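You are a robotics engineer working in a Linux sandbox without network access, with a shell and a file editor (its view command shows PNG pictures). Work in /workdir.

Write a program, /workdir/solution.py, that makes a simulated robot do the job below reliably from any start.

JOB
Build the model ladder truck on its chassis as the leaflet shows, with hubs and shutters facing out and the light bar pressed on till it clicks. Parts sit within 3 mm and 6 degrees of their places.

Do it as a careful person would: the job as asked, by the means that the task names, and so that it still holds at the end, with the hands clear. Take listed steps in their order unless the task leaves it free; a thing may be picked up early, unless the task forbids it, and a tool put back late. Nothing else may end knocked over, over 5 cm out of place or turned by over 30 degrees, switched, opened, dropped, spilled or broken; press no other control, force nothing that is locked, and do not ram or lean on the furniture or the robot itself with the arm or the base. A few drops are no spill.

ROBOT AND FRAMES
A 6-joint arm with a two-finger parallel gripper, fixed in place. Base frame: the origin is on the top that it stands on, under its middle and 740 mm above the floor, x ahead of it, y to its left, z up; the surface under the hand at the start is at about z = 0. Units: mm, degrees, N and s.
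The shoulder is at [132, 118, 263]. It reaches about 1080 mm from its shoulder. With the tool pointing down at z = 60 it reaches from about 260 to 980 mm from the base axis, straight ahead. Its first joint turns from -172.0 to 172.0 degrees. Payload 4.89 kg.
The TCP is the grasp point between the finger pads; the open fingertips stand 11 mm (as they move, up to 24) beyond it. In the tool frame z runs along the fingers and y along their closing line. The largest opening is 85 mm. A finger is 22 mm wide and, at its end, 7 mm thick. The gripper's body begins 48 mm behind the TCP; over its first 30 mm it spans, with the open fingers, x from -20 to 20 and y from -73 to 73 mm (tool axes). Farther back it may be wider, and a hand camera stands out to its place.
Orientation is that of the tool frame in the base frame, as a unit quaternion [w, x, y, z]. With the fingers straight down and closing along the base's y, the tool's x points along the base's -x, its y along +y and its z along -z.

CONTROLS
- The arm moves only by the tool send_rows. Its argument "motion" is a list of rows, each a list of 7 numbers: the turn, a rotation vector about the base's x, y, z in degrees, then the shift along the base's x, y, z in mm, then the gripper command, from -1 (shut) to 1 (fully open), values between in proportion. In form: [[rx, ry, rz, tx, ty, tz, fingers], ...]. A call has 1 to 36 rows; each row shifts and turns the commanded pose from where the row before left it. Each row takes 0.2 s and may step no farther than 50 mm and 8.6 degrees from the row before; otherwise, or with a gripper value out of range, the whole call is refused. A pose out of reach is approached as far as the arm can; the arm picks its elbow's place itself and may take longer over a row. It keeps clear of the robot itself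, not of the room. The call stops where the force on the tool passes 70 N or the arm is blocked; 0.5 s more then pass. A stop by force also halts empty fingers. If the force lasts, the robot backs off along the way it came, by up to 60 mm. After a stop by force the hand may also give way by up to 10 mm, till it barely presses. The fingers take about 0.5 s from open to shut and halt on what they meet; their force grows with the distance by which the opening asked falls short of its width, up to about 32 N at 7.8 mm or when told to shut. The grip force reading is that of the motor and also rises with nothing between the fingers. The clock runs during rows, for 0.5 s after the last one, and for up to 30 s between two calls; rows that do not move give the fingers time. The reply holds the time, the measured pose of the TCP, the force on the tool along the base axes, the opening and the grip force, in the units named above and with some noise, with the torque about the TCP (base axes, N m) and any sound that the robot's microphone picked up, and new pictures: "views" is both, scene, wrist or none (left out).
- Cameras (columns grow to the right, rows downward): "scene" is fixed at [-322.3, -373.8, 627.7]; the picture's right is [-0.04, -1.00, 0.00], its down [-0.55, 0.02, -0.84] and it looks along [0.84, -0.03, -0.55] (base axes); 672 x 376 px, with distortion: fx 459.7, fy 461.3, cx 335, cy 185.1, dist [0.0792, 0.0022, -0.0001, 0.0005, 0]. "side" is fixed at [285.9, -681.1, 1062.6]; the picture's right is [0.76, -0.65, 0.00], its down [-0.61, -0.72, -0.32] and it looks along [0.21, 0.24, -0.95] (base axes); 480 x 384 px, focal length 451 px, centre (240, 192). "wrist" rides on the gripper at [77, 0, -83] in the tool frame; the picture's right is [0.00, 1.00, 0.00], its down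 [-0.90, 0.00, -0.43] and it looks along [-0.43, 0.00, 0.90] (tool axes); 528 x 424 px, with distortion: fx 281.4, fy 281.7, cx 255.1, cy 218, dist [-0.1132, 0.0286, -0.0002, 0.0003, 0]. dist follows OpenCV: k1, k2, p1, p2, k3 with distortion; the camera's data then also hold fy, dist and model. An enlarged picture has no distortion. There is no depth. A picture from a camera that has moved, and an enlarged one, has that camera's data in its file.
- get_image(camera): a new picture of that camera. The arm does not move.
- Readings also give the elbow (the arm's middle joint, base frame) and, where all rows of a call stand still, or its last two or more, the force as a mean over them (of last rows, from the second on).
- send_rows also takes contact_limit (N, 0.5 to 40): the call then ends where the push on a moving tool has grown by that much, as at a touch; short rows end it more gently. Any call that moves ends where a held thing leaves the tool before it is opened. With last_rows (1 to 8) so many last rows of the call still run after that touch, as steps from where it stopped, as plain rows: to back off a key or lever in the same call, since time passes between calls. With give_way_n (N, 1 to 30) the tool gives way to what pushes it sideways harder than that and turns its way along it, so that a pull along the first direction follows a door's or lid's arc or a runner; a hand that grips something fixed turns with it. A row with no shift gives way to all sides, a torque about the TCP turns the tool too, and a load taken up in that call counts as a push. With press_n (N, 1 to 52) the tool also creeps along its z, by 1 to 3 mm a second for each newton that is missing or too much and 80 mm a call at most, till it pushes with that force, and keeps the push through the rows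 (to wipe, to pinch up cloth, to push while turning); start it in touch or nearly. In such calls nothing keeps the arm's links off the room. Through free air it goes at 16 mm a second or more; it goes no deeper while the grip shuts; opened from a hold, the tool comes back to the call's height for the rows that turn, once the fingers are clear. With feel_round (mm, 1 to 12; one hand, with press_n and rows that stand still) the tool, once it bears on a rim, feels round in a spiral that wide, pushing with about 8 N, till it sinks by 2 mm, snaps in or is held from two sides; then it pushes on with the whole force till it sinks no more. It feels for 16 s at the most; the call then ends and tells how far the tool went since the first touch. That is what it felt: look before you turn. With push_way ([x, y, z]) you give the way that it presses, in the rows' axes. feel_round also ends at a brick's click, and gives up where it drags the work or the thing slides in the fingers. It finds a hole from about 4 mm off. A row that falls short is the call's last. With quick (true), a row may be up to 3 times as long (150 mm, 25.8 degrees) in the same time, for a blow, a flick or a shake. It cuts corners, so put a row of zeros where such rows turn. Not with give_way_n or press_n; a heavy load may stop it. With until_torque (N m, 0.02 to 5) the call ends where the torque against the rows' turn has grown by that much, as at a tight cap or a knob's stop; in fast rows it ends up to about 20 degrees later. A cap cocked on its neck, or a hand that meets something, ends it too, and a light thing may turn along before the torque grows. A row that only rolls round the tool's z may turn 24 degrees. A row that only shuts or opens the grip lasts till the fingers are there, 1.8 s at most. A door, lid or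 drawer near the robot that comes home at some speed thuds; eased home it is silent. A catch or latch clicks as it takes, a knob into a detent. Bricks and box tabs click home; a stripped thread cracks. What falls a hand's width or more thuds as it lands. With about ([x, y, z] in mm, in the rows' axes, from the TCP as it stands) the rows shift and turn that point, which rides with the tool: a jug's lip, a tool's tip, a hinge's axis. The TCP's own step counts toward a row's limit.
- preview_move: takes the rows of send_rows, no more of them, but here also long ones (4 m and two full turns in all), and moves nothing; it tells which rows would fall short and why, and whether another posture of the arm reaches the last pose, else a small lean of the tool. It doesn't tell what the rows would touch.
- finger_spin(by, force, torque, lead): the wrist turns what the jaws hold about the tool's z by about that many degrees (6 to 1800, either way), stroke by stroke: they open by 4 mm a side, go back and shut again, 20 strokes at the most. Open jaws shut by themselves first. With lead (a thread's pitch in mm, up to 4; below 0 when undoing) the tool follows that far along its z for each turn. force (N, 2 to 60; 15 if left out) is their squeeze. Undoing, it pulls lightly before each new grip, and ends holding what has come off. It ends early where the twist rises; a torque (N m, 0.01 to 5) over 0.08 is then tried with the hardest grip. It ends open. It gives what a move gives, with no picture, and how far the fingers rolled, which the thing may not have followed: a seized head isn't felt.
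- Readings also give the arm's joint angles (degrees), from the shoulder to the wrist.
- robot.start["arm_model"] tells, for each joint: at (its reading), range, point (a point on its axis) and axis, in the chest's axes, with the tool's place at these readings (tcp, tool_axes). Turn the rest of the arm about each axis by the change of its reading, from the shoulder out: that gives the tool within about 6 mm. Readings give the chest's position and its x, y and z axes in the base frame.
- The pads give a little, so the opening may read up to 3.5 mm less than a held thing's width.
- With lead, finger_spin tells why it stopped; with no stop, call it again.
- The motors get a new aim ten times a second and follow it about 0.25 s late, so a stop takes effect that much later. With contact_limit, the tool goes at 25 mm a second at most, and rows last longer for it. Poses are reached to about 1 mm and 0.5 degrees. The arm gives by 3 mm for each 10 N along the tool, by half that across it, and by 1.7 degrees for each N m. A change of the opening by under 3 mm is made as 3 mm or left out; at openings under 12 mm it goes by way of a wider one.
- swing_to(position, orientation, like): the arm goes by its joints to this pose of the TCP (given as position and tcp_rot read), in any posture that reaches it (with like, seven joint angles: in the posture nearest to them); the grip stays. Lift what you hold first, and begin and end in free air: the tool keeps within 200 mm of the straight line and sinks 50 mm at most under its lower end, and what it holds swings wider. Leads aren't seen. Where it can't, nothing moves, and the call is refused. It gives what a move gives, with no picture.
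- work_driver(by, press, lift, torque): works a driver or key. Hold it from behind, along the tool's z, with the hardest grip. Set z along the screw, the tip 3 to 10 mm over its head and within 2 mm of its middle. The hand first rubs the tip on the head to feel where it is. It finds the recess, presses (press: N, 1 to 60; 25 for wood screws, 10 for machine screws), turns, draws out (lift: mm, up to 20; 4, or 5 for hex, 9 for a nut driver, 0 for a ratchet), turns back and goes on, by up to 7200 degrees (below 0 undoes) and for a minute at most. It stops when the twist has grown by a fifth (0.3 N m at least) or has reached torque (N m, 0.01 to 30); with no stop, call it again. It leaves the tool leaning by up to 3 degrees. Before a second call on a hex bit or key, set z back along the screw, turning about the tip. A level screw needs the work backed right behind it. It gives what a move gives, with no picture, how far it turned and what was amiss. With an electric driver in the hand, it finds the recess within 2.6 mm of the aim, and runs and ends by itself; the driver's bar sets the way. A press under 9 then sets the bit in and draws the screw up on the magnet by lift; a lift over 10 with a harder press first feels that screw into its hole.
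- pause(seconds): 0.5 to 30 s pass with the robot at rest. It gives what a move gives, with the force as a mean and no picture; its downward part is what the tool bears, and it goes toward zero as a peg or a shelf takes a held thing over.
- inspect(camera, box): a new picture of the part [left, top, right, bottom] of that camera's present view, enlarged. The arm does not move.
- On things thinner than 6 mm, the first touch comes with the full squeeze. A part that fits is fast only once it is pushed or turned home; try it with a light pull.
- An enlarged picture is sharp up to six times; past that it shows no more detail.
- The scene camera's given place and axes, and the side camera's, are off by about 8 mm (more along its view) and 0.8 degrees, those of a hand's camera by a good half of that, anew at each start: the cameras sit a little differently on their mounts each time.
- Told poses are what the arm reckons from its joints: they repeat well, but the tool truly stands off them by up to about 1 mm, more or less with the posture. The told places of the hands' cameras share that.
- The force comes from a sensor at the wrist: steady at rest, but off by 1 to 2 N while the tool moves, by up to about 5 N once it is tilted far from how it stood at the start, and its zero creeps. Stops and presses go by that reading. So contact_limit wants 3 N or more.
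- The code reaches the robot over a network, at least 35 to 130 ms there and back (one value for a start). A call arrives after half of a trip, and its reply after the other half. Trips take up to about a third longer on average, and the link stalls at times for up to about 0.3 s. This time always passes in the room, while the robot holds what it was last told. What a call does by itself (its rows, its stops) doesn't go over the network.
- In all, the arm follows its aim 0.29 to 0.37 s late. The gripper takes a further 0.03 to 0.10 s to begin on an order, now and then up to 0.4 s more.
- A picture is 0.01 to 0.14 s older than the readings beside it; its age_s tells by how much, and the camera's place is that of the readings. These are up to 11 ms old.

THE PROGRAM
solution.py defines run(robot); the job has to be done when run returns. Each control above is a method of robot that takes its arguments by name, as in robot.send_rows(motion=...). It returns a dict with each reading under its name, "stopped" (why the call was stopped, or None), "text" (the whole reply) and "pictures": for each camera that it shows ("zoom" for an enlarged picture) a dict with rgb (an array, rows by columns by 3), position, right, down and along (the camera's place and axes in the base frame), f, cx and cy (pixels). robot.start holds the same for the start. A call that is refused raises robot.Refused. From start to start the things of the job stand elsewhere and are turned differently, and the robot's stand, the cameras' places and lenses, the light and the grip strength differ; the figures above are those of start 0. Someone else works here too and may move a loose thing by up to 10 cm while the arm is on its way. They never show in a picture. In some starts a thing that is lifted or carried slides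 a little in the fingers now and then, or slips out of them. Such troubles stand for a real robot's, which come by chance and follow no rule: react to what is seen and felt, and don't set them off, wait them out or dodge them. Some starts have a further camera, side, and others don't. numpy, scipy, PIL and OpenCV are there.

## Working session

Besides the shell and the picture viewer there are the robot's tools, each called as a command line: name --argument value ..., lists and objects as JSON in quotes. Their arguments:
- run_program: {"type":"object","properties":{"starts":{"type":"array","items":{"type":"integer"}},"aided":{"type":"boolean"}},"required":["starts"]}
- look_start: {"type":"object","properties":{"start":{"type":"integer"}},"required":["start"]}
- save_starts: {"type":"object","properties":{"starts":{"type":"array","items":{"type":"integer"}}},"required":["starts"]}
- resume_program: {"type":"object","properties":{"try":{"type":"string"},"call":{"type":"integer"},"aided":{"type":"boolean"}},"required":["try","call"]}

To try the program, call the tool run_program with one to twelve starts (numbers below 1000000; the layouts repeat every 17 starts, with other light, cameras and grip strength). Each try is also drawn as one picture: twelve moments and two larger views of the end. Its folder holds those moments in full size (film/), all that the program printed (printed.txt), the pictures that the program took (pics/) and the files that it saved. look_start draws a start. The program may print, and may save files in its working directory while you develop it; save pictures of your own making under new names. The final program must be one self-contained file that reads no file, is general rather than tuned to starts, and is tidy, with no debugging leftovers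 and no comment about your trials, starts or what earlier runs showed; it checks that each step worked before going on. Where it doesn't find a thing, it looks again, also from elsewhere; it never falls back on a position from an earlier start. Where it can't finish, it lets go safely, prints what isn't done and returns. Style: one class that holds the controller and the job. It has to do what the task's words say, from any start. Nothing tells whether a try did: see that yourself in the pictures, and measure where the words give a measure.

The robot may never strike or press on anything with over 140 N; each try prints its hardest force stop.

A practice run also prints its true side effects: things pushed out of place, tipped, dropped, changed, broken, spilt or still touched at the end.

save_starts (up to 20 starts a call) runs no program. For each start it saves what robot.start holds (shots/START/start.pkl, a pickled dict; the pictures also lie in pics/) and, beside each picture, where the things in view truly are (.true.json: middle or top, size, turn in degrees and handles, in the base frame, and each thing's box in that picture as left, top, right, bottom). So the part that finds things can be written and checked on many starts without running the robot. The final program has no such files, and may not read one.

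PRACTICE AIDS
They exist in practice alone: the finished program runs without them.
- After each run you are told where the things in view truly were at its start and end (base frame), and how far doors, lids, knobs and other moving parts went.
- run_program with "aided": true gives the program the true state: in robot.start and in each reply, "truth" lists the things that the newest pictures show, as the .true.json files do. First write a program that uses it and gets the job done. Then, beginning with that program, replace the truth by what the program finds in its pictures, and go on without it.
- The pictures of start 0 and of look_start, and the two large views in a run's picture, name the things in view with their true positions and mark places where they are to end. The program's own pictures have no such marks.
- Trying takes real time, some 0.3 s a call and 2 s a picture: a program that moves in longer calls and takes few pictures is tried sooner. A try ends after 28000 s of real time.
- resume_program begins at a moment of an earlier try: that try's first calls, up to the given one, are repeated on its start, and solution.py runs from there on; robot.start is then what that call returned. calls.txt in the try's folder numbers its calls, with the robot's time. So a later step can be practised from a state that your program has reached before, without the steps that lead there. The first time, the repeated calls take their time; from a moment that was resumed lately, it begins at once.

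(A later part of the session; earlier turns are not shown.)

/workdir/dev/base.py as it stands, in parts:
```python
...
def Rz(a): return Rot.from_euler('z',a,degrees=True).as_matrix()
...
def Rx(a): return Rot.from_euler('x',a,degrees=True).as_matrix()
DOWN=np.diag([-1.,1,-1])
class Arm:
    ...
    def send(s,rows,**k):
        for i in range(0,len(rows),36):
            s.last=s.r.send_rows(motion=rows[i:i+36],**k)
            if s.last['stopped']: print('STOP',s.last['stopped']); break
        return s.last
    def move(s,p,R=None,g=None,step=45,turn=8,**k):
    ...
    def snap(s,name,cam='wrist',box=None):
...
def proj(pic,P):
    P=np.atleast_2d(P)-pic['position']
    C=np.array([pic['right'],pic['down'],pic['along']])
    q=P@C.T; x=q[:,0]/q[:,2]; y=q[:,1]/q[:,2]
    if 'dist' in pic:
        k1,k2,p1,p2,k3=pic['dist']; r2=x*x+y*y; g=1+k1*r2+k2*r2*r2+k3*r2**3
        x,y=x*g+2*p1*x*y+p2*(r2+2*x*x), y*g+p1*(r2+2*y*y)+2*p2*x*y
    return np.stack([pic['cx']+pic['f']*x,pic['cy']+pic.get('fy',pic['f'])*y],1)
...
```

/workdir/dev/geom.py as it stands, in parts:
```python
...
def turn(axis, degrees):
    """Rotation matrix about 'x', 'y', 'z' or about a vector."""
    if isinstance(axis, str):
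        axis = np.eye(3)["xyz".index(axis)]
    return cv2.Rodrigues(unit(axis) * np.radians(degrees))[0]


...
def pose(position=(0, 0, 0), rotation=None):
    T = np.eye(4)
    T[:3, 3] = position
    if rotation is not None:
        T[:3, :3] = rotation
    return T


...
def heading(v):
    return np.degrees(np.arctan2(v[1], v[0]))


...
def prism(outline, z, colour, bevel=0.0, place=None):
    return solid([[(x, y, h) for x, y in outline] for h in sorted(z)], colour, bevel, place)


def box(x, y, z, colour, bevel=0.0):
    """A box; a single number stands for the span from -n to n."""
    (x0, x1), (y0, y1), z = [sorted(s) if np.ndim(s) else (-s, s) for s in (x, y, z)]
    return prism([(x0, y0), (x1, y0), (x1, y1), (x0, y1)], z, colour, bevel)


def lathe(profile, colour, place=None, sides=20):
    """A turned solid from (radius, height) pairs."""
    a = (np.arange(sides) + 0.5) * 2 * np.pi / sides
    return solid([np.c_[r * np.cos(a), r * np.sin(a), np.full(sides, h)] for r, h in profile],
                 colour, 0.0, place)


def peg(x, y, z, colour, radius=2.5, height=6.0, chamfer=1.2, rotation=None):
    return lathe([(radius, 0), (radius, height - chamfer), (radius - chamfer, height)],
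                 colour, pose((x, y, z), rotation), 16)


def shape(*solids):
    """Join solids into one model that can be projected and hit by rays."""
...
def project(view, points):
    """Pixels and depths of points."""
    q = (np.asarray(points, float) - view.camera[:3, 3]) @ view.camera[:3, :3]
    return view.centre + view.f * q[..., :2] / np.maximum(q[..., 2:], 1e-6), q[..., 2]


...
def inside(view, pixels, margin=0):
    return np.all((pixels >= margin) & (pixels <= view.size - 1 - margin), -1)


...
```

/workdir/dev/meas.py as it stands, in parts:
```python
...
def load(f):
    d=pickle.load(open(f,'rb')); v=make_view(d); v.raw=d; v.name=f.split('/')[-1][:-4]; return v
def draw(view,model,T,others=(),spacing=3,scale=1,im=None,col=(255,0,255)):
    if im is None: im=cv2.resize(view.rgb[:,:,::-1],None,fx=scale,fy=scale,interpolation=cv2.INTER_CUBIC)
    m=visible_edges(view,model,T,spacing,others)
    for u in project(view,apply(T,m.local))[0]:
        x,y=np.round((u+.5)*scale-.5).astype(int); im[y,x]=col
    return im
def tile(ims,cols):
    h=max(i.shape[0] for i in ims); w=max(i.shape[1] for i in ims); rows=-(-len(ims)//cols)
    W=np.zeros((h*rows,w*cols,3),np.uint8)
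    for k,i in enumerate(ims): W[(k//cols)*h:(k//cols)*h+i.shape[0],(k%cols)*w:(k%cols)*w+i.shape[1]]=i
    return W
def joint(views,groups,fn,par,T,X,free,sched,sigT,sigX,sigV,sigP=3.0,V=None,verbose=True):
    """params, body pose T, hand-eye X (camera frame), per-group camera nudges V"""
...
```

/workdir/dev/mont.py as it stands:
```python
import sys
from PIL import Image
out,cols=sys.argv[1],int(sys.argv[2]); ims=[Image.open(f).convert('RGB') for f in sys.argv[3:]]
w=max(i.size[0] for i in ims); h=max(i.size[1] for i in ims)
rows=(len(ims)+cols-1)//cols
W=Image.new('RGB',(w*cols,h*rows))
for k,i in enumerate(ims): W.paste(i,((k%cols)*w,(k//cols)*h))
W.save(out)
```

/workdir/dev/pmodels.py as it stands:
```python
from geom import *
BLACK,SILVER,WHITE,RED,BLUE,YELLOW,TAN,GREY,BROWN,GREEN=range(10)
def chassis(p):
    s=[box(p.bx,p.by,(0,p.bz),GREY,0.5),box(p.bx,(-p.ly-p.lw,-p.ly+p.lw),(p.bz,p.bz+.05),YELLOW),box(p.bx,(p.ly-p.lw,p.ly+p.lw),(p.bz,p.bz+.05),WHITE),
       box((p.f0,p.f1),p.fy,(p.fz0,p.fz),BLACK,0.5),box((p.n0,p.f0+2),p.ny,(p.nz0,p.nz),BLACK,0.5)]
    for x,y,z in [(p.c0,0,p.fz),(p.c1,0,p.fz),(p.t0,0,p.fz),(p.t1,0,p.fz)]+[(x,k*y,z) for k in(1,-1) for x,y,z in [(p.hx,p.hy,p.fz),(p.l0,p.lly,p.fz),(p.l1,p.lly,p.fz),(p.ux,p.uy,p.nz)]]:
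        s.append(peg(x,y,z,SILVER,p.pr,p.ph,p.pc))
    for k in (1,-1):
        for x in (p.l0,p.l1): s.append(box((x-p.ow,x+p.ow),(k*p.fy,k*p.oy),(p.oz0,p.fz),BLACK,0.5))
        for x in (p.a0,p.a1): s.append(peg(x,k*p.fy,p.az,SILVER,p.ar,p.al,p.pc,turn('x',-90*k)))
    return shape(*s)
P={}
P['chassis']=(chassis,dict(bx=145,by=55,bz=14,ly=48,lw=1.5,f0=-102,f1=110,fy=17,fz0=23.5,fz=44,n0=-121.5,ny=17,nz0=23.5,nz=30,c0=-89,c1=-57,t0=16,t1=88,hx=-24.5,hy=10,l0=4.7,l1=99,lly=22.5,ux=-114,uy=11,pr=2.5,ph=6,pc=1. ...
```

View /workdir/pics/r.png

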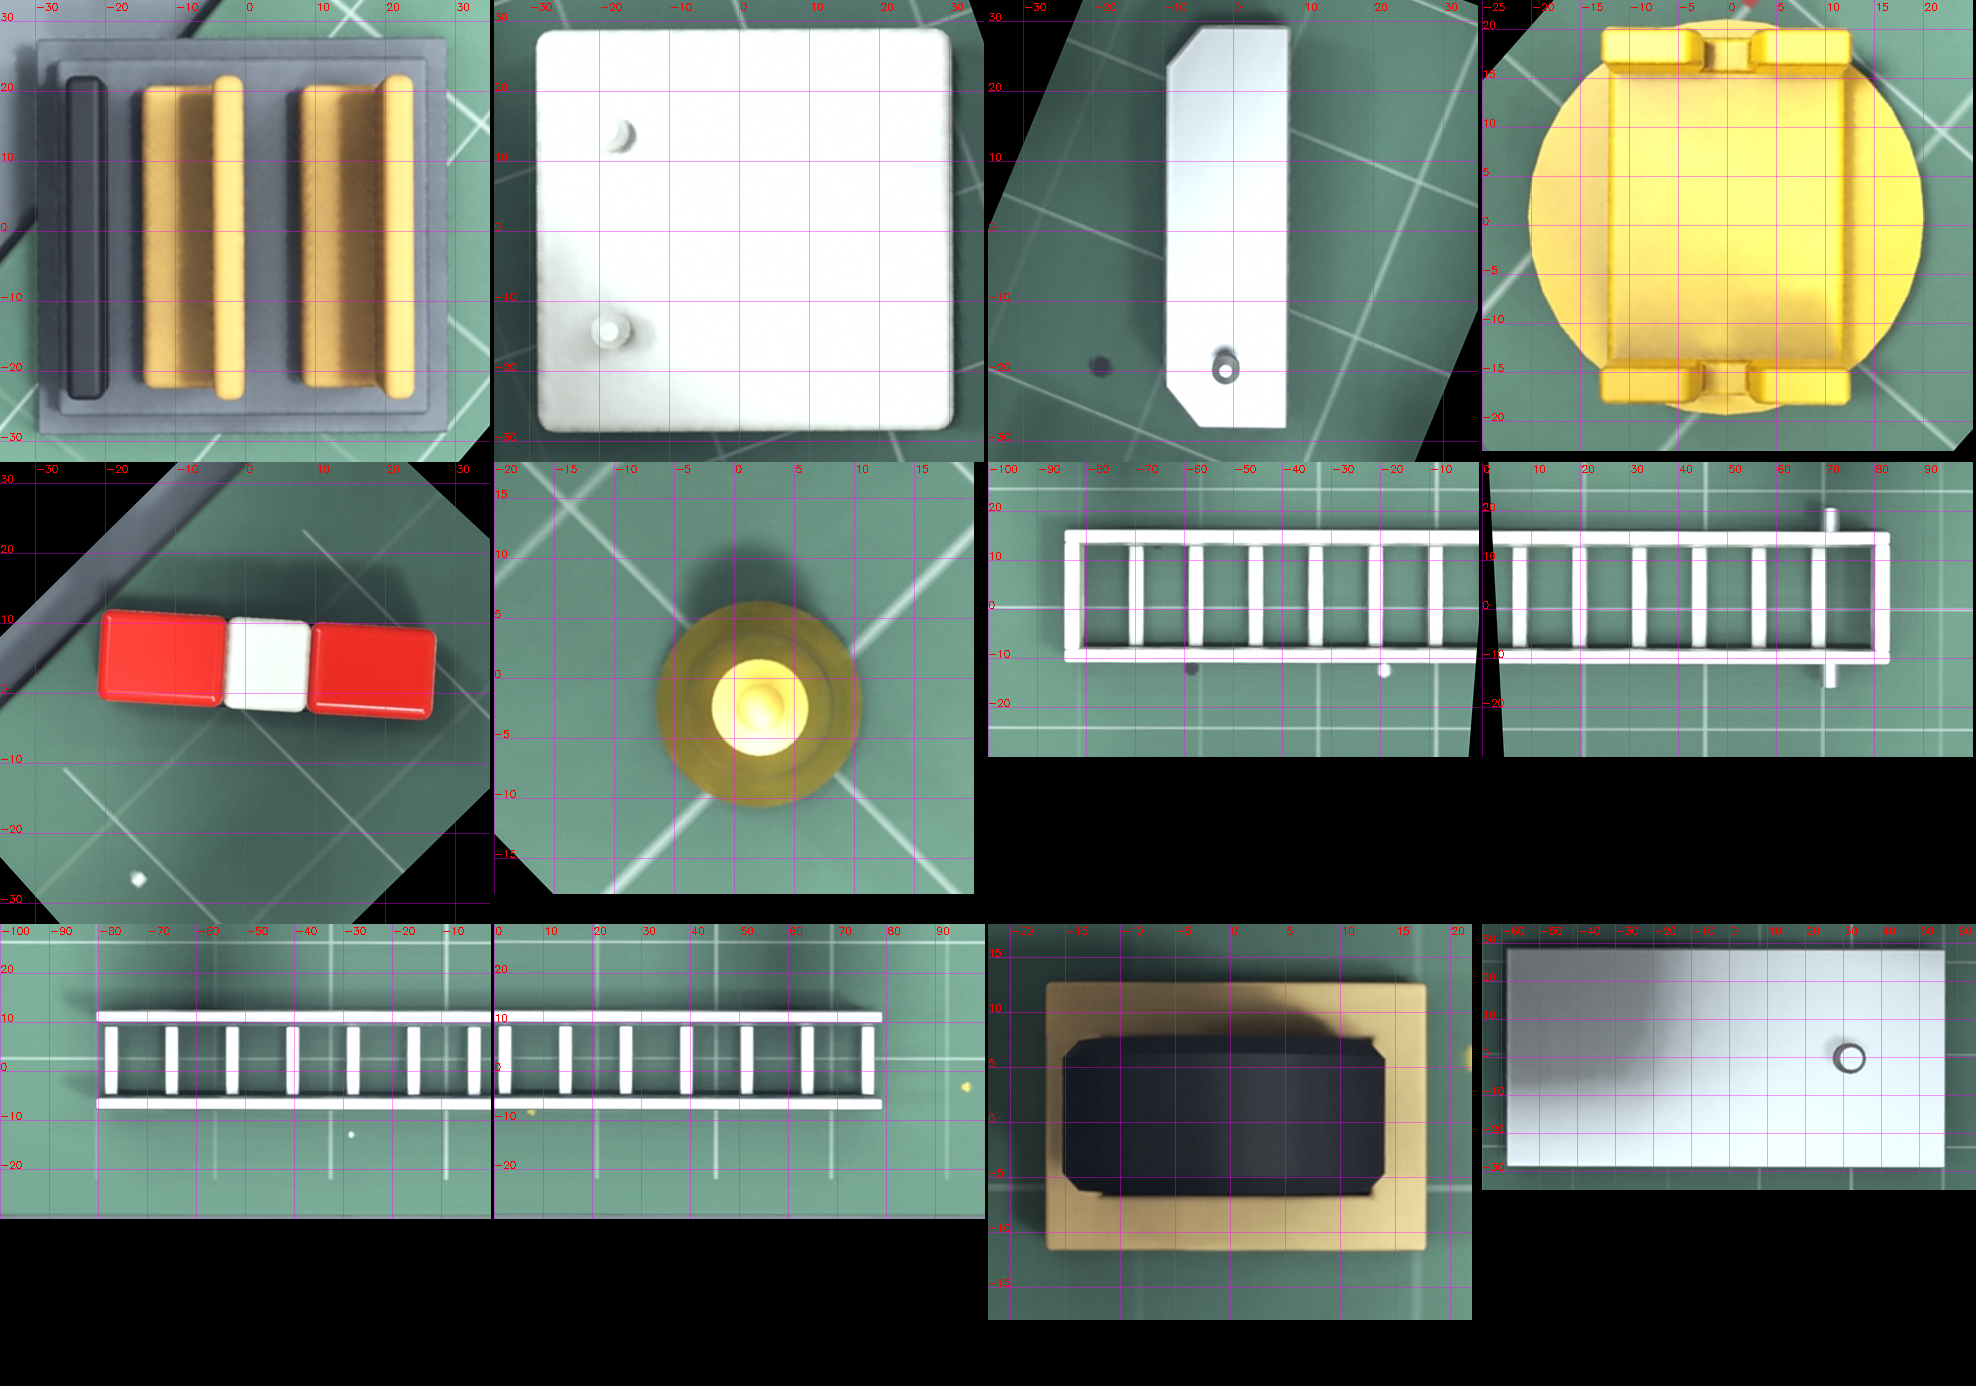

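```bash
cd /workdir/dev && cat >> pmodels.py <<'EOF'
def floor(p):
    s=[box(p.x,p.y,(0,p.z1),GREY,.3),box(p.sx,p.sy,(p.z1,p.z2),GREY,.7),box((p.d0,p.d1),p.dy,(p.z2,p.dz),BLACK,1)]
    for a,b in((p.a0,p.a1),(p.b0,p.b1)):
        s+=[box((a,b),p.ty,(p.z2,p.z3),TAN,1.),box((b-p.t,b),p.ty,(p.z3,p.z4),TAN,1.)]
    return shape(*s)
P['floor']=(floor,dict(x=30,y=29,z1=4,sx=26.5,sy=25.5,z2=9,d0=-24,d1=-19,dy=21.5,dz=22,a0=-13.5,a1=0,b0=9,b1=22.5,ty=21.5,z3=14,t=3.6,z4=29))
def shell(p):
    X,Y,t=p.x,p.y,p.t
    s=[box((X-t,X),Y,(0,p.z),RED),box((-X,-X+t),Y,(0,p.fw0),RED),box((-X,-X+t),Y,(p.w1,p.z),RED)]
    for k in(1,-1):
        y=(k*(Y-t),k*Y)
        s+=[box(X,y,(0,p.w0),RED),box(X,y,(p.w1,p.z),RED),box((-X,p.p0),y,(0,p.z),RED),box((p.p1,p.p2),y,(0,p.z),RED),box((p.p3,X),y,(0,p.z),RED),box((-X,-X+t),(k*p.fy,k*Y),(0,p.z),RED),
            box(X-.2,(k*Y,k*(Y+.05)),(p.s0,p.s1),WHITE)]
    s.append(box((-X-p.gt,-X),p.gy,(p.g0,p.g1),SILVER))
    return shape(*s)
P['shell']=(shell,dict(x=30,y=29,z=38,t=3,fw0=19,w0=19,w1=33,p0=-25,p1=-3,p2=2,p3=24,fy=25,s0=3,s1=6,gt=.3,gy=14,g0=3,g1=15))
def roof(p): return shape(box(p.sx,p.sy,(0,p.z1),WHITE,.5),box(p.x,p.y,(p.z1,p.z2),WHITE,2.),*[peg(p.px,k*p.py,p.z2,WHITE,p.pr,p.ph) for k in(1,-1)])
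P['roof']=(roof,dict(sx=26.5,sy=25.5,z1=5,x=30,y=29,z2=13,px=-18,py=14,pr=2.5,ph=5))
def bumper(p): return shape(prism([(p.x,-p.y),(p.x,p.y),(-p.x+p.c,p.y),(-p.x,p.y-p.d),(-p.x,-p.y+p.d),(-p.x+p.c,-p.y)],(0,p.z),SILVER,.3),peg(p.px,p.py,p.z,SILVER,p.pr,p.ph,1.1))
P['bumper']=(bumper,dict(x=9,y=29,c=5,d=6,z=12,px=0,py=-20,pr=2,ph=6))
def house(p): return shape(box(p.x,p.y,(0,p.z),SILVER,.3),*[peg(p.px,k*p.py,p.z,SILVER,p.pr,p.ph,1.1) for k in(1,-1)],*[box(p.qx,(k*p.y,k*(p.y+.05)),(p.q0,p.q1),BLACK) for k in(1,-1)])
P['house']=(house,dict(x=16,y=29,z=36,px=0,py=9,pr=2.5,ph=6,qx=14,q0=2,q1=34))
def rest(p): return shape(box(p.x,p.y,(0,p.z1),BLACK,.5),*[box(p.x,(k*p.i,k*p.y),(p.z1,p.z2),BLACK,.7) for k in(1,-1)])
P['rest']=(rest,dict(x=6.5,y=18,z1=20,i=14.5,z2=27))
def pivot(p):
    s=[lathe([(p.r,0),(p.r,p.z1)],YELLOW,sides=32),box(p.x,p.y,(p.z1,p.z2),YELLOW,.6)]
    for k in(1,-1):
        s.append(box(p.x,(k*p.i,k*p.y),(p.z2,p.z3),YELLOW,.3))
        for j in(1,-1):
            o=[(j*p.s,p.z2),(j*p.x,p.z2),(j*p.x,p.z4),(j*(p.s+p.c),p.z4),(j*p.s,p.z4-p.d)][::j]
            s.append(prism(o,(k*p.i,k*p.y),YELLOW,.5,pose(rotation=turn('x',90))))
    return shape(*s)
P['pivot']=(pivot,dict(r=21,z1=8,x=12,y=17.8,z2=17,i=14.3,z3=19,s=2.2,c=1.2,d=2,z4=30))
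def bell(p):
    q=[(p.r0,0),(p.r0,p.z0),(p.r1,p.z1),(p.r2,p.z2),(p.r3,p.z3),(p.r4,p.z4)]
    return shape(*[lathe(q[i:i+2],YELLOW) for i in range(5)],lathe([(p.r5,p.z4),(p.r5,p.z5)],YELLOW))
P['bell']=(bell,dict(r0=8.5,z0=1.5,r1=6.3,z1=5,r2=5.5,z2=9,r3=5.2,z3=15,r4=3.6,z4=18,r5=1.8,z5=20.5))
def bar(p): return shape(box(p.x,p.y,(0,p.z1),BLACK,.4),box(p.tx,p.i,(p.z1,p.z2),WHITE,1.2),*[box(p.tx,(k*p.i,k*p.ty),(p.z1,p.z2),RED,1.2) for k in(1,-1)])
P['bar']=(bar,dict(x=6.5,y=23.5,z1=7,tx=6.5,i=6,ty=23.5,z2=12))
def deck(p): return shape(box(p.x,p.y,(0,p.z),SILVER,.3),peg(p.px,0,p.z,SILVER,p.pr,p.ph,1.1))
P['deck']=(deck,dict(x=58,y=29,z=8,px=32,pr=4,ph=7))
def tank(p): return shape(box(p.x,p.y,(0,p.z),BLUE,.3),*[peg(k*p.px,0,p.z,BLUE,p.pr,p.ph,1.1) for k in(1,-1)])
P['tank']=(tank,dict(x=58,y=15,z=28,px=35,pr=2.5,ph=6))
def locker(p): return shape(box(p.x,p.y,(0,p.z),RED,.3),*[box((c-p.w,c+p.w),(-p.y-p.t,-p.y),(p.s0,p.s1),SILVER) for c in(-p.c,0,p.c)])
P['locker']=(locker,dict(x=58,y=6.5,z=28,w=17,c=37,t=.2,s0=3,s1=25))
def lower(p):
    s=[box(p.x,(k*p.i,k*p.y),(0,p.z),WHITE,.4) for k in(1,-1)]+[box((k*p.e,k*p.x),p.y,(0,p.z),WHITE,.4) for k in(1,-1)]
    s+=[box((c-p.w,c+p.w),p.i,(0.3,p.rz),WHITE,.3) for c in np.linspace(-p.c,p.c,12)]
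    s+=[lathe([(p.pr,0),(p.pr,p.pl)],SILVER,pose((p.px,k*p.y,p.pz),turn('x',-90*k)),12) for k in(1,-1)]
    return shape(*s)
P['lower']=(lower,dict(x=83.5,y=13.3,i=10.6,z=10,e=80.5,w=1.4,rz=3,c=69,pr=1.8,pl=5,px=72,pz=5))
def upper(p):
    s=[box(p.x,(k*p.i,k*p.y),(0,p.z),SILVER,.4) for k in(1,-1)]
    s+=[box((c-p.w,c+p.w),p.i,(0.3,p.rz),SILVER,.3) for c in np.linspace(-p.c,p.c,13)]
    return shape(*s)
P['upper']=(upper,dict(x=80,y=10,i=7.8,z=14,w=1.3,rz=3,c=77))
def wheel(p):
    A=pose((0,0,p.z),turn('x',90))
    s=[lathe([(p.r-p.c,-p.w),(p.r,-p.w+p.c),(p.r,p.w-p.c),(p.r-p.c,p.w)],BLACK,A,32),lathe([(p.hr,p.w),(p.hr,p.w+.1)],SILVER,A),lathe([(p.cr,p.w),(p.cr,p.w+p.ch)],SILVER,A)]
    s+=[box(p.x,(k*p.iy,k*p.y),(0,p.h),TAN) for k in(1,-1)]+[box((k*p.ix,k*p.x),p.y,(0,p.h),TAN) for k in(1,-1)]
    return shape(*s)
P['wheel']=(wheel,dict(z=14,r=14,c=1.3,w=6,hr=8.5,cr=3.5,ch=1,x=17,y=12,iy=7,ix=12,h=6))
EOF
cat > m_p.py <<'EOF'
from meas import *
from pmodels import *
np.set_printoptions(precision=2,suppress=True,linewidth=150)
_,_,X,_=pickle.load(open('cal1.pkl','rb'))
r=np.radians
S=dict(floor=(['floor'],409,-93,-95),shell=(['shell'],271,-155,-153),roof=(['roof'],336,-231,115),bumper=(['bumper'],447,-215,-23),house=(['house'],409,-287,-45),rest=(['rest'],347,-321,-42),pivot=(['pivot'],559,-623,-4),
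 bell=(['bell'],635,-703,0),bar=(['bar'],211,-232,86.5),deck=(['deck'],667,-627,-45),tank=(['tank'],848,-508,-9),locker=(['locker'],712,-508,41),lower=(['ladA','ladB'],463,-454.5,-45),upper=(['upA','upB'],425,-492.5,-45),wheel=(['w1'],450,-364,-45))
ims=[]
for name in sys.argv[1:]:
    pre,x,y,yaw=S[name]; fn,par=P[name]; par=dict(par)
    T=pose((x,y,8.7),turn('z',yaw))
    views=[load(f) for q in pre for f in sorted(glob.glob(f'/workdir/runs/006_start1/{q}_?.pkl'))]
    views=[v for v in views if inside(v,project(v,T[:3,3]+[0,0,10])[0],-200 if len(pre)>1 else 60) and np.linalg.norm(v.told[:3,3]-T[:3,3])<300]
    groups=list(range(len(views)))
    sT=np.r_[1e-5,1e-5,r(2) if name!='bell' else 1e-5,2,2,.2]; sX=np.full(6,1e-6); sV=np.r_[[r(.03)]*3,.4,.4,.3]
    par,T,_,V,sd=joint(views,groups,fn,par,T,X,[],[2,1.5,1,1],sT,sX,sV,verbose=False)
    T[2,3]=8.7
    par,T,_,V,sd=joint(views,groups,fn,par,T,X,list(par),[1,1,.7,.7,.5,.4,.3,.2,.2],sT,sX,sV,sigP=1.5,V=V,verbose=False)
    print(name,len(views),T[:3,3],round(heading(T[:3,0]),2),' '.join(f'{k}={v:.2f}'+('?' if s>.3 else '') for (k,v),s in zip(par.items(),sd)))
    m=fn(Record(**par)); pickle.dump((par,T),open(f'fit_{name}.pkl','wb'))
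    o=sorted(views,key=lambda v:v.camera[2,2])
    ims+=[draw(o[-2],m,T)]
cv2.imwrite('/workdir/pics/r.png',tile(ims,4))
EOF
time python3 m_p.py floor shell roof bumper house rest pivot bell bar deck tank locker lower upper wheel
```

```text
floor 6 [408.42 -92.59   8.72] -94.68 x=30.03 y=28.80 z1=2.70 sx=26.48 sy=25.25 z2=8.31 d0=-23.93 d1=-19.10 dy=21.94 dz=19.90 a0=-13.74 a1=0.29 b0=8.22 b1=22.17 ty=20.93 z3=14.31 t=4.08 z4=28.61
shell 5 [ 270.24 -154.18    8.78] -153.6 x=29.95 y=28.97 z=37.74 t=2.80 fw0=18.60 w0=18.59 w1=33.07 p0=-24.24 p1=-0.91 p2=3.76 p3=24.17 fy=25.18 s0=1.74 s1=4.95 gt=0.33 gy=13.98 g0=1.25 g1=14.53
roof 7 [ 335.62 -230.78    8.67] 115.3 sx=25.60 sy=28.54 z1=5.55 x=30.37 y=29.41 z2=10.56 px=-17.65 py=13.97 pr=2.02 ph=1.45
bumper 8 [ 446.36 -214.22    8.5 ] -23.31 x=8.84 y=28.83 c=5.18 d=5.87 z=12.38 px=-0.02 py=-20.03 pr=1.96 ph=6.14
house 8 [ 408.15 -286.32    8.89] -45.12 x=15.97 y=28.99 z=35.69 px=-0.01 py=9.01 pr=2.47 ph=6.02 qx=13.90 q0=1.73 q1=33.56
rest 8 [ 346.   -320.32    8.76] -42.08 x=6.46 y=17.99 z1=18.82 i=14.54 z2=26.89
pivot 8 [ 558.97 -622.19    8.89] -4.26 r=21.09 z1=7.88 x=12.00 y=17.98 z2=17.45 i=14.50 z3=17.68 s=2.50 c=1.19 d=1.96 z4=29.47
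bell 6 [ 635.31 -702.91    8.88] -0.0 r0=8.67 z0=0.05 r1=6.22 z1=5.08? r2=5.63 z2=8.35? r3=5.66 z3=12.75 r4=3.74 z4=16.26 r5=1.85 z5=18.14
bar 6 [ 211.03 -232.07    8.6 ] 86.46 x=6.22 y=23.88 z1=8.22 tx=6.72 i=5.85 ty=24.22 z2=12.73
deck 6 [ 666.16 -626.62    8.65] -45.13 x=57.86 y=28.83 z=9.22 px=32.00 pr=3.94 ph=6.22
tank 5 [ 847.49 -507.62    8.82] -9.19 x=58.08 y=15.03 z=27.88 px=35.08 pr=2.42 ph=5.99
locker 6 [ 711.77 -507.72    8.83] 40.59 x=58.06 y=6.72 z=27.70 w=18.48? c=37.98? t=-0.02 s0=1.13? s1=25.86?
lower 16 [ 463.39 -454.8     9.72] -45.1 x=84.43 y=13.67 i=10.68 z=8.99 e=81.25 w=1.60 rz=0.66 c=70.11 pr=2.13 pl=4.95 px=72.43 pz=3.49
upper 16 [ 425.13 -493.08    9.44] -45.1 x=80.12 y=10.11 i=7.63 z=13.82 w=1.45 rz=0.66 c=78.98
wheel 8 [ 450.59 -364.1     8.78] -45.11 z=12.94 r=14.08 c=0.04 w=6.58 hr=9.95 cr=4.24 ch=0.31 x=17.30 y=12.15 iy=7.19 ix=12.34 h=5.79
real	0m20.642s
user	0m32.515s
sys	0m0.228s
```

View /workdir/pics/r.png

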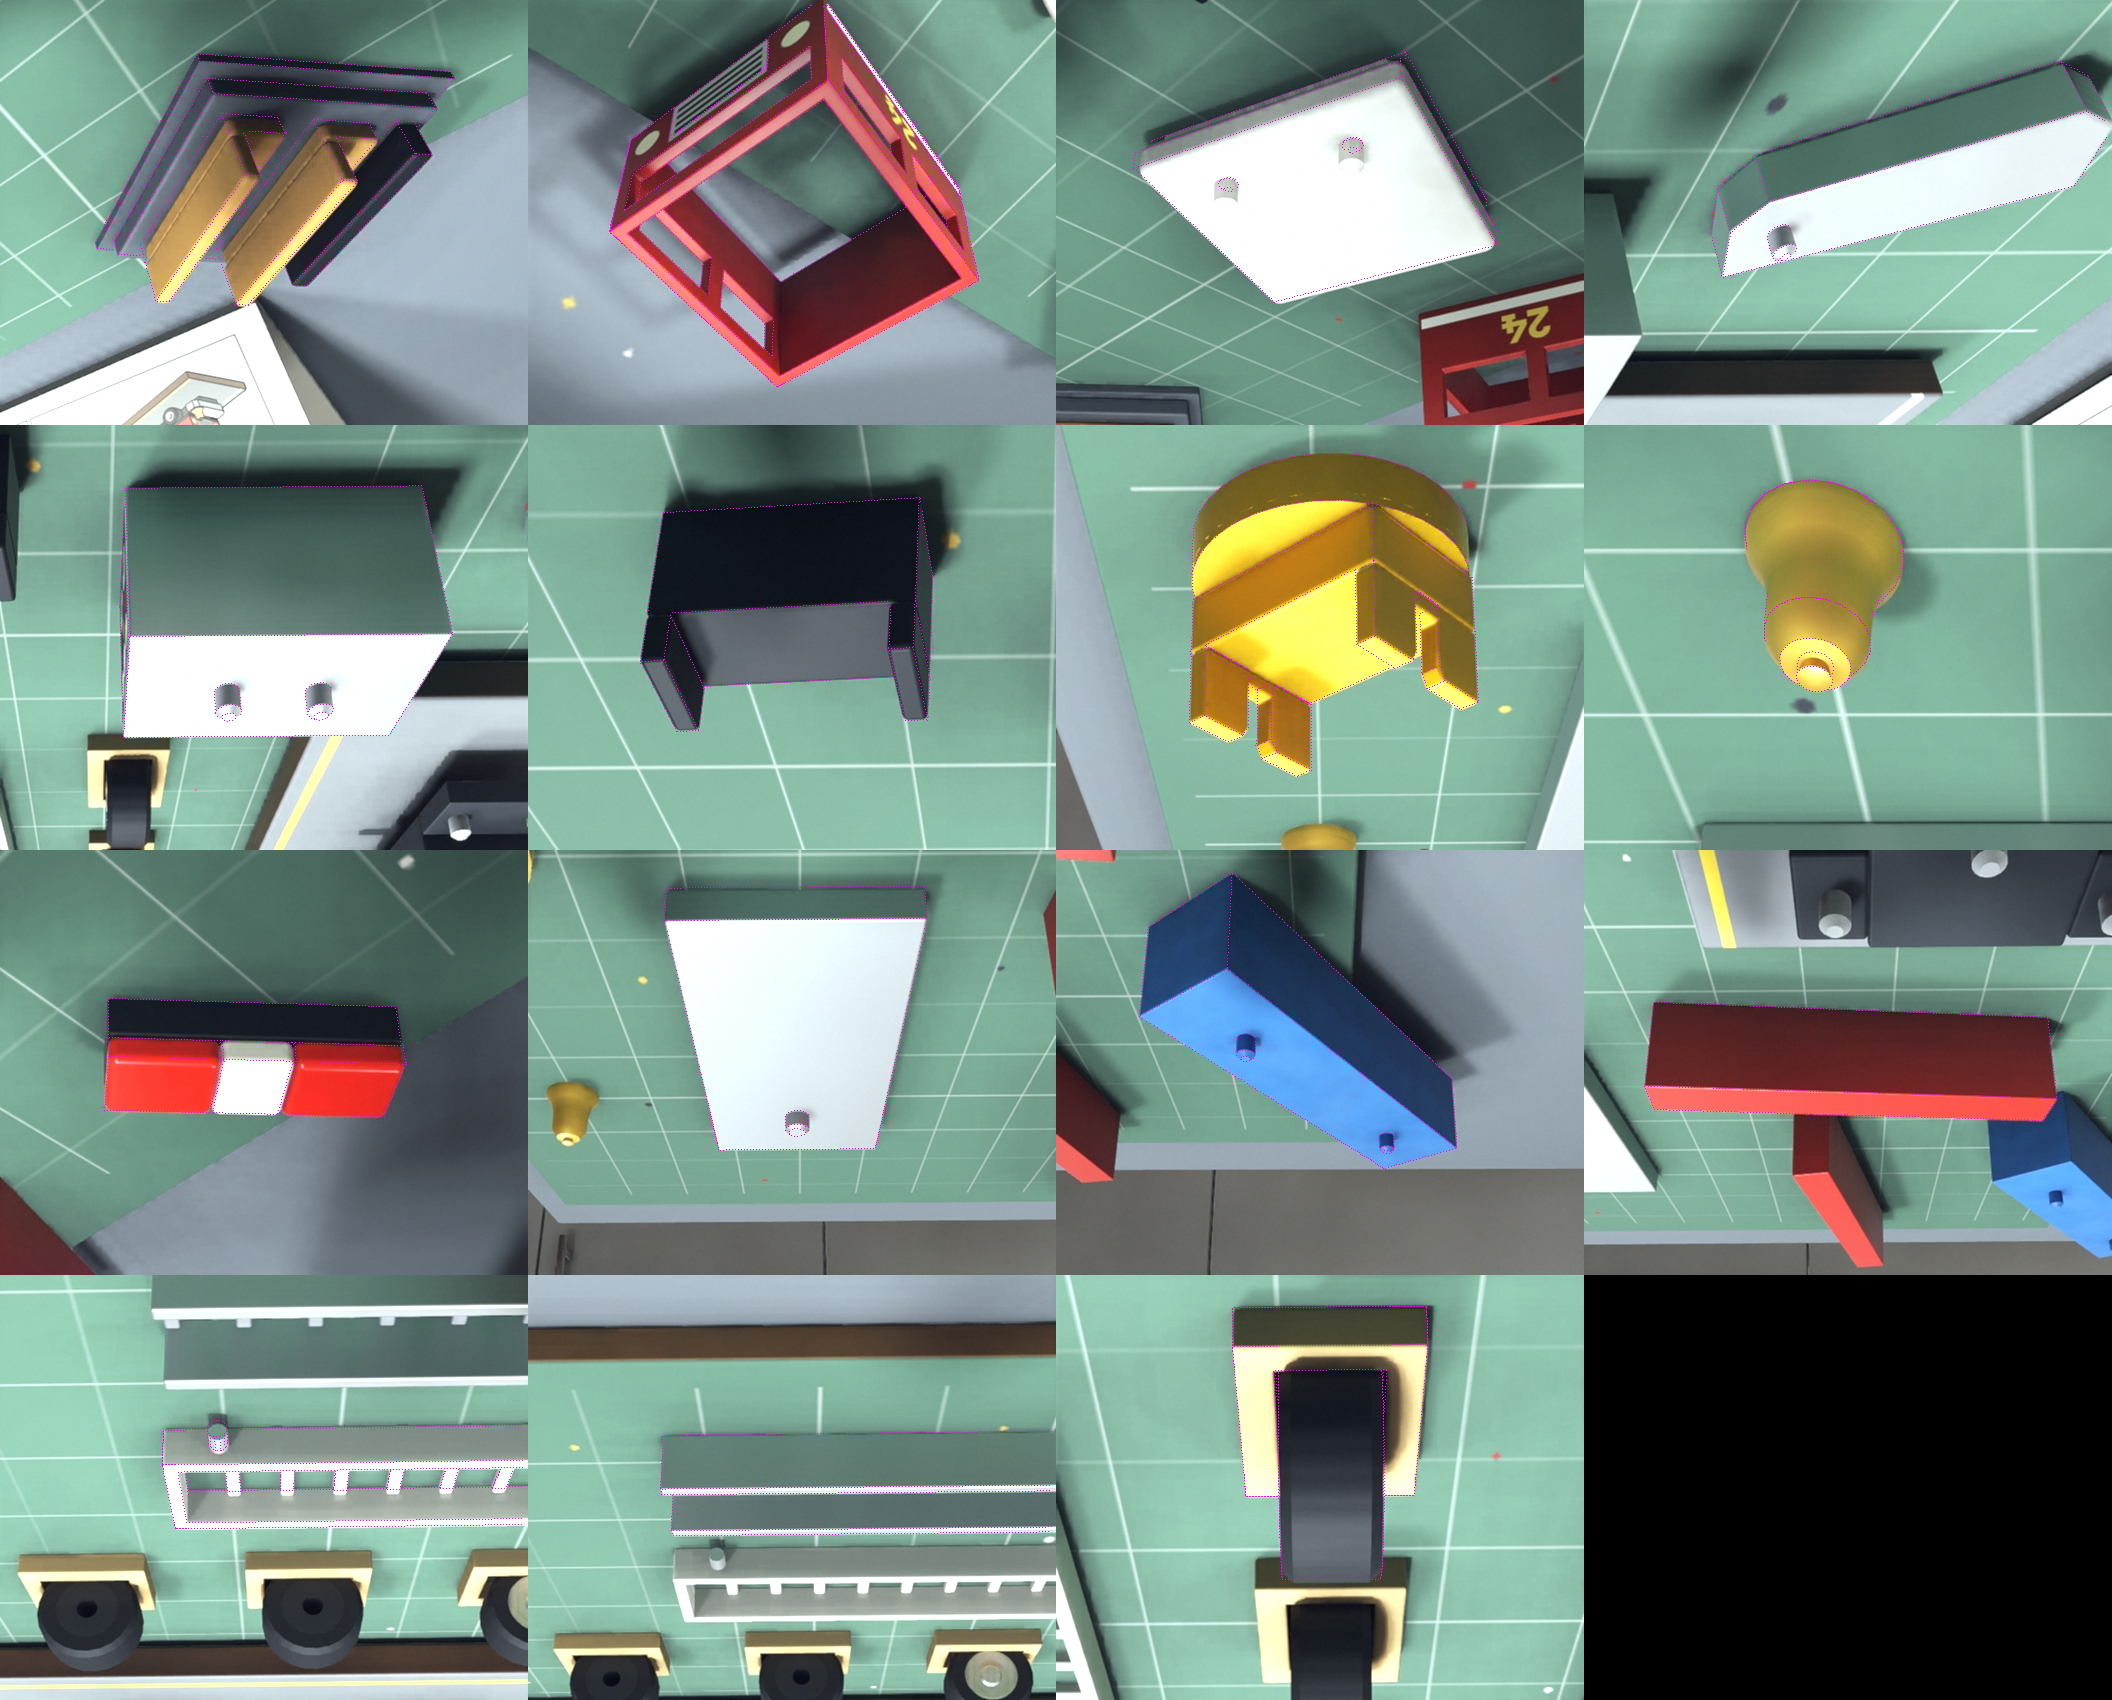

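```bash
cd /workdir/dev && python3 - <<'EOF'
import re
s=open('pmodels.py').read()
s=s.replace("WHITE,2.),*[peg(p.px,k*p.py,p.z2,WHITE,p.pr,p.ph)","WHITE,p.b),*[peg(p.px,k*p.py,p.z2,WHITE,p.pr,p.ph)").replace("dict(sx=26.5,sy=25.5,z1=5,x=30,y=29,z2=13,px=-18,py=14,pr=2.5,ph=5)","dict(z1=5.5,x=30,y=29,z2=11.5,px=-18,py=14,pr=2.5,ph=6,b=2)").replace("box(p.sx,p.sy,(0,p.z1),WHITE,.5)","box(26.5,25.4,(0,p.z1),WHITE,.5)")
s=s.replace("(0.3,p.rz),WHITE,.3","(0,p.rz),WHITE,0").replace("(0.3,p.rz),SILVER,.3","(0,p.rz),SILVER,0").replace("rz=3","rz=2").replace("x=83.5,y=13.3,i=10.6,z=10,e=80.5","x=84.3,y=13.5,i=10.7,z=10,e=81.3").replace("c=69,","c=70,").replace("c=77)","c=78.8)").replace("z=14,w=1.3","z=14.5,w=1.3")
s=s.replace("p.r-p.c","p.r-1.3").replace("-p.w+p.c","-p.w+1.3").replace("p.w-p.c","p.w-1.3").replace("z=14,r=14,c=1.3,w=6,hr=8.5","z=14,r=14,w=6.5,hr=8.5").replace("cr=3.5,ch=1","cr=3.5,ch=.5")
open('pmodels.py','w').write(s)
EOF
sed -i 's/2,2,.2\]; sX/2,2,.03]; sX/; s/ims+=\[draw(o\[-2\],m,T)\]/ims+=[draw(o[-2],m,T),draw(o[1],m,T)]/' m_p.py; python3 m_p.py roof lower upper wheel
```

```text
roof 7 [ 335.31 -230.02    8.7 ] 115.31 z1=5.74 x=30.72 y=29.46 z2=10.12 px=-18.07 py=14.06 pr=2.11 ph=2.77 b=0.77
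lower 16 [ 463.5  -454.6     8.73] -45.1 x=84.34 y=13.70 i=10.74 z=9.28 e=81.10 w=1.54 rz=1.92 c=69.99 pr=2.03 pl=4.96 px=72.21 pz=4.53
upper 16 [ 425.24 -493.11    8.75] -45.11 x=80.59 y=10.10 i=7.62 z=14.18 w=1.40 rz=0.19 c=79.34
wheel 8 [ 450.57 -364.08    8.7 ] -45.11 z=13.24 r=15.05 w=6.46 hr=9.64 cr=3.96 ch=0.37 x=17.31 y=12.16 iy=7.23 ix=12.31 h=5.81
```

View /workdir/pics/r.png

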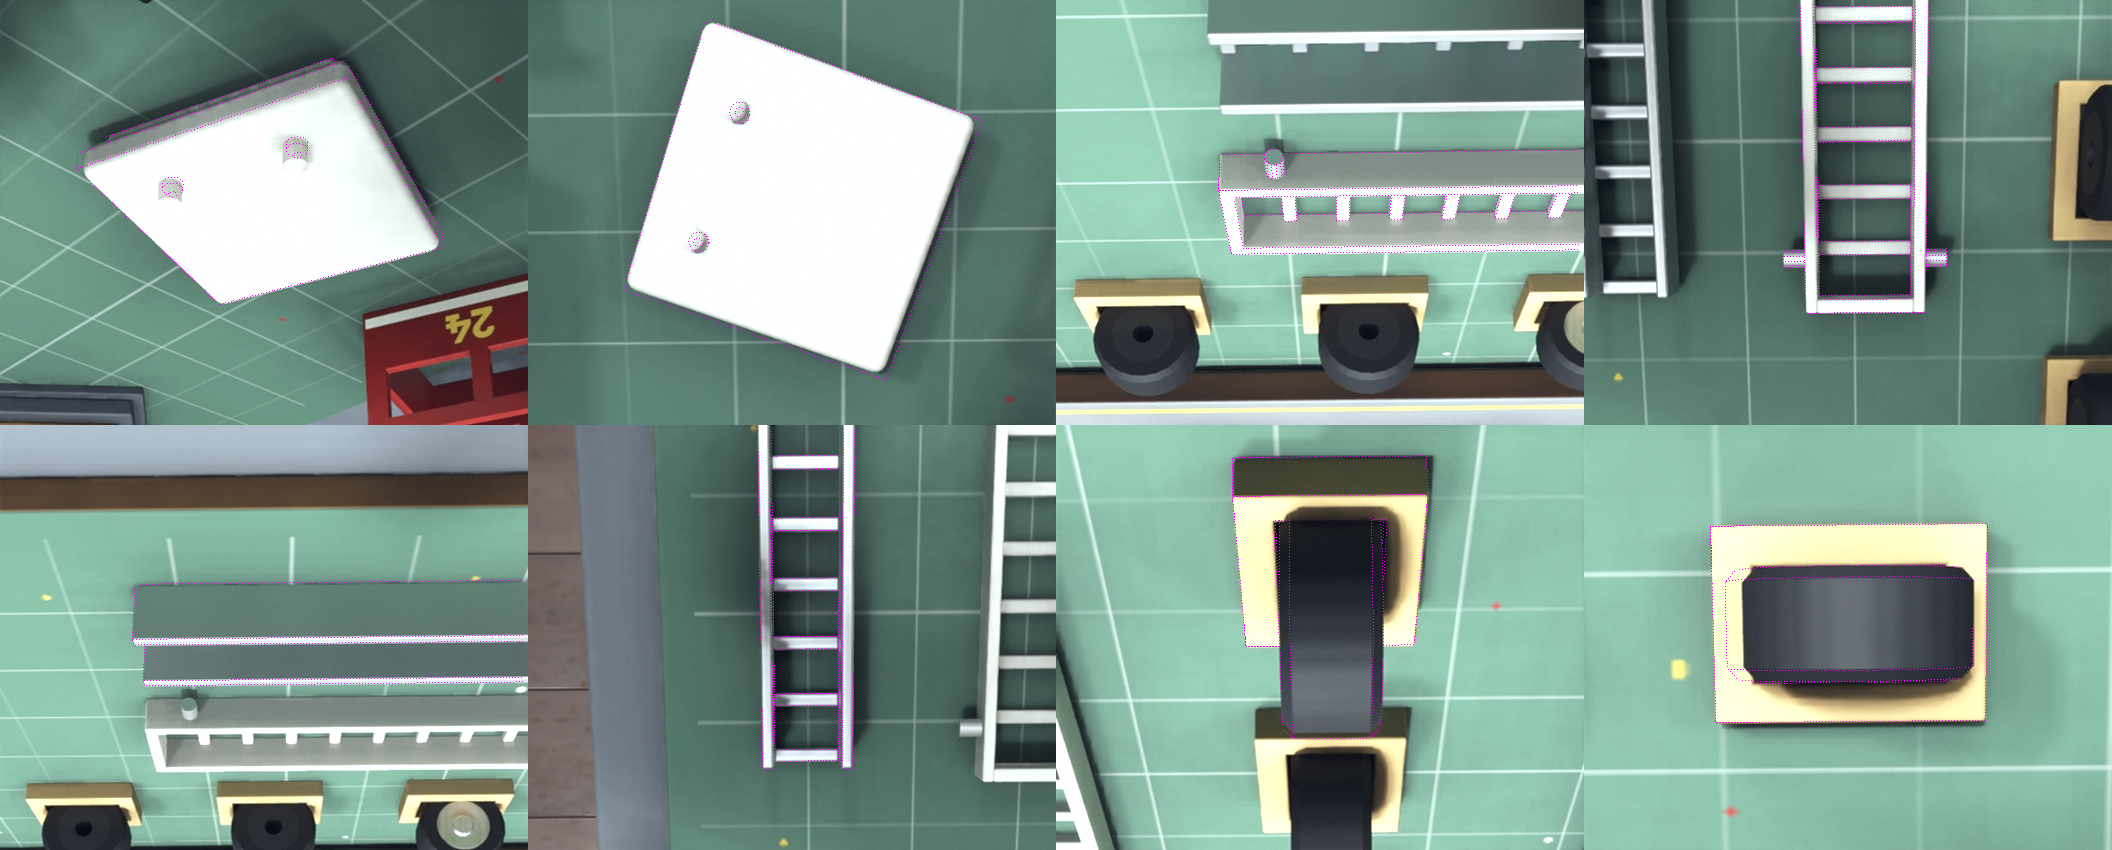

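```bash
cd /workdir
cat dev/base.py > solution.py; cat >> solution.py <<'EOF'

def run(robot):
    a=Arm(robot)
    P=np.array([490.,-580,0]); R=Rz(-45)@DOWN
    r=a.move(P+[0,0,120],R); print(r['position'],r['tcp_rot'])
    for i in range(3):
        r=a.send([[0,0,0,0,0,0,1]]); print(r['position'],r['tcp_rot'],r['t'])
    for w in (85,70,58,44,30,14,0):
        r=a.move(P+[0,0,45],R,g=w/42.5-1)
        r=a.send([[0,0,0,0,0,0,a.g]]*3)
        a.snap(f'f{w}')
        r=robot.send_rows(motion=[[0,0,0,0,0,-1,a.g]]*36,contact_limit=4)
        q=robot.pause(seconds=0.5)
        print(w,r['opening'],r['grasp_force'],r['position'],r['ft_force'],r['stopped'],q['position'],q['ft_force'],q['t'])
        if w==58: print(r['text']); print(q['text'])
        a.p=np.array(q['position'])
        r=a.move(P+[0,0,45],R); print('  back',r['position'])
    sc=robot.start['pictures']['scene']
    for k,(psi,w) in enumerate([(0,85),(0,58),(0,14),(90,30),(90,85)]):
        Q=np.array([570,-760,300.])
        r=a.move(Q,Rz(psi+8)@Rx(0)@DOWN,g=w/42.5-1); r=a.send([[0,0,0,0,0,0,a.g]]*3)
        u=proj(sc,Q+[0,0,70])[0]; print(u)
        a.snap(f'g{k}','scene',[max(0,int(u[0]-160)),max(0,int(u[1]-90)),int(u[0]+160),int(u[1]+90)])
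        r=a.move(Q+[0,0,0])
EOF
```

```text
(no output)
```

run_program --starts '[1]' --aided true

```text
start 1: the program ran to its end; ended at 86 s after 66 calls; force stops 0; side effects: none; picture: runs/007_start1/film.png
truly, at the start (base frame, mm): model truck chassis middle [590.0, -358.0, 34.0], turned -45.0 degrees; model wheel middle [450.0, -364.0, 23.0], turned -45.0 degrees; model wheel middle [494.0, -408.0, 23.0], turned -45.0 degrees; model wheel middle [538.0, -452.0, 23.0], turned -45.0 degrees; model wheel middle [582.0, -496.0, 23.0], turned -45.0 degrees; silver bumper middle [447.0, -215.0, 18.0], turned -23.0 degrees; cab floor middle [409.0, -93.0, 24.0], turned -95.0 degrees; red cab shell middle [271.0, -155.0, 28.0], turned -153.0 degrees; white cab roof middle [336.0, -231.0, 18.0], turned 115.0 degrees; silver pump house middle [409.0, -287.0, 30.0], turned -45.0 degrees; blue water tank middle [848.0, -508.0, 26.0], turned -9.0 degrees; red side locker middle [784.0, -586.0, 23.0], turned -33.0 degrees; red side locker middle [712.0, -508.0, 23.0], turned 41.0 degrees; silver top deck middle [667.0, -627.0, 17.0], turned -45.0 degrees; yellow ladder pivot middle [559.0, -623.0, 24.0], turned -4.0 degrees; black ladder rest middle [347.0, -321.0, 22.0], turned -42.0 degrees
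truly, at the end (base frame, mm): model truck chassis middle [590.0, -358.0, 34.0], turned -45.0 degrees; model wheel middle [450.0, -364.0, 23.0], turned -45.0 degrees; model wheel middle [494.0, -408.0, 23.0], turned -45.0 degrees; model wheel middle [538.0, -452.0, 23.0], turned -45.0 degrees; model wheel middle [582.0, -496.0, 23.0], turned -45.0 degrees; silver bumper middle [447.0, -215.0, 18.0], turned -23.0 degrees; cab floor middle [409.0, -93.0, 24.0], turned -95.0 degrees; red cab shell middle [271.0, -155.0, 28.0], turned -153.0 degrees; white cab roof middle [336.0, -231.0, 18.0], turned 115.0 degrees; silver pump house middle [409.0, -287.0, 30.0], turned -45.0 degrees; blue water tank middle [848.0, -508.0, 26.0], turned -9.0 degrees; red side locker middle [784.0, -586.0, 23.0], turned -33.0 degrees; red side locker middle [712.0, -508.0, 23.0], turned 41.0 degrees; silver top deck middle [667.0, -627.0, 17.0], turned -45.0 degrees; yellow ladder pivot middle [559.0, -623.0, 24.0], turned -4.0 degrees; black ladder rest middle [347.0, -321.0, 22.0], turned -42.0 degrees
back [489.8, -579.8, 44.4]
58 58.1 0.1 [490.0, -580.2, 28.6] [-0.5, 0.6, 1.4] stopped in row 18: the force on the tool changed by as much as was asked; the commanded pose now lies on the row's line, as far along as the tool got [490.0, -580.2, 28.6] [-0.1, 0.4, 1.2] 32.9
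t: 31.9
position: [490.0, -580.2, 28.6]
tcp_rot: [0.0, 0.381, 0.925, -0.001]
ft_force: [-0.5, 0.6, 1.4]
wrist_torque: [-0.08, -0.06, 0.01]
opening: 58.1
grasp_force: 0.1
joint angles: [-64.1, 49.6, 0.0, 83.6, 133.2, 90.1, -19.3]
elbow: [208.0, -287.9, 539.0]
joints allow a turn about the tool's z of: [190.0, -150.0]
chest position: [0.0, -0.2, 263.1]
chest axes: [[1.0, 0.0, 0.0], [0.0, 1.0, 0.0], [0.0, 0.0, 1.0]]
stopped in row 18: the force on the tool changed by as much as was asked; the commanded pose now lies on the row's line, as far along as the tool got
t: 32.9
position: [490.0, -580.2, 28.6]
tcp_rot: [0.0, 0.381, 0.925, -0.001]
ft_force: [-0.1, 0.4, 1.2]
mean force: [-0.42, 0.31, 1.23]
wrist_torque: [-0.07, -0.01, 0.01]
opening: 58.1
grasp_force: 0.1
joint angles: [-64.1, 49.6, 0.0, 83.6, 133.2, 90.1, -19.3]
elbow: [208.0, -287.9, 539.0]
chest position: [0.0, -0.2, 263.1]
chest axes: [[1.0, 0.0, 0.0], [0.0, 1.0, 0.0], [0.0, 0.0, 1.0]]
  back [490.1, -580.2, 44.6]
44 44.1 0.1 [490.1, -580.4, 31.1] [-0.3, -1.2, 1.1] stopped in row 18: the force on the tool changed by as much as was asked; the commanded pose now lies on the row's line, as far along as the tool got [490.1, -580.4, 31.1] [-0.3, -1.2, 0.3] 41.4
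  back [489.7, -579.6, 44.6]
30 30.0 0.1 [490.0, -579.6, 32.6] [-0.1, -1.3, 1.6] stopped in row 14: the force on the tool changed by as much as was asked; the commanded pose now lies on the row's line, as far along as the tool got [490.0, -579.6, 32.6] [-0.3, -1.3, 1.4] 49.2
  back [489.7, -579.6, 45.3]
14 14.0 0.1 [489.8, -580.0, 33.4] [-0.5, -0.2, 1.4] stopped in row 15: the force on the tool changed by as much as was asked; the commanded pose now lies on the row's line, as far along as the tool got [489.8, -580.0, 33.5] [-0.5, 0.1, 1.5] 57.0
  back [489.8, -579.8, 45.0]
0 0.0 32.6 [489.9, -580.3, 33.2] [-0.5, -0.8, 1.6] stopped in row 15: the force on the tool changed by as much as was asked; the commanded pose now lies on the row's line, as far along as the tool got [489.9, -580.3, 33.2] [-0.6, -0.8, 1.3] 64.9
  back [489.8, -579.9, 44.7]
[353.71960074 195.23156361]
[353.71960074 195.23156361]
[353.71960074 195.23156361]
[353.71960074 195.23156361]
[353.71960074 195.23156361]
```

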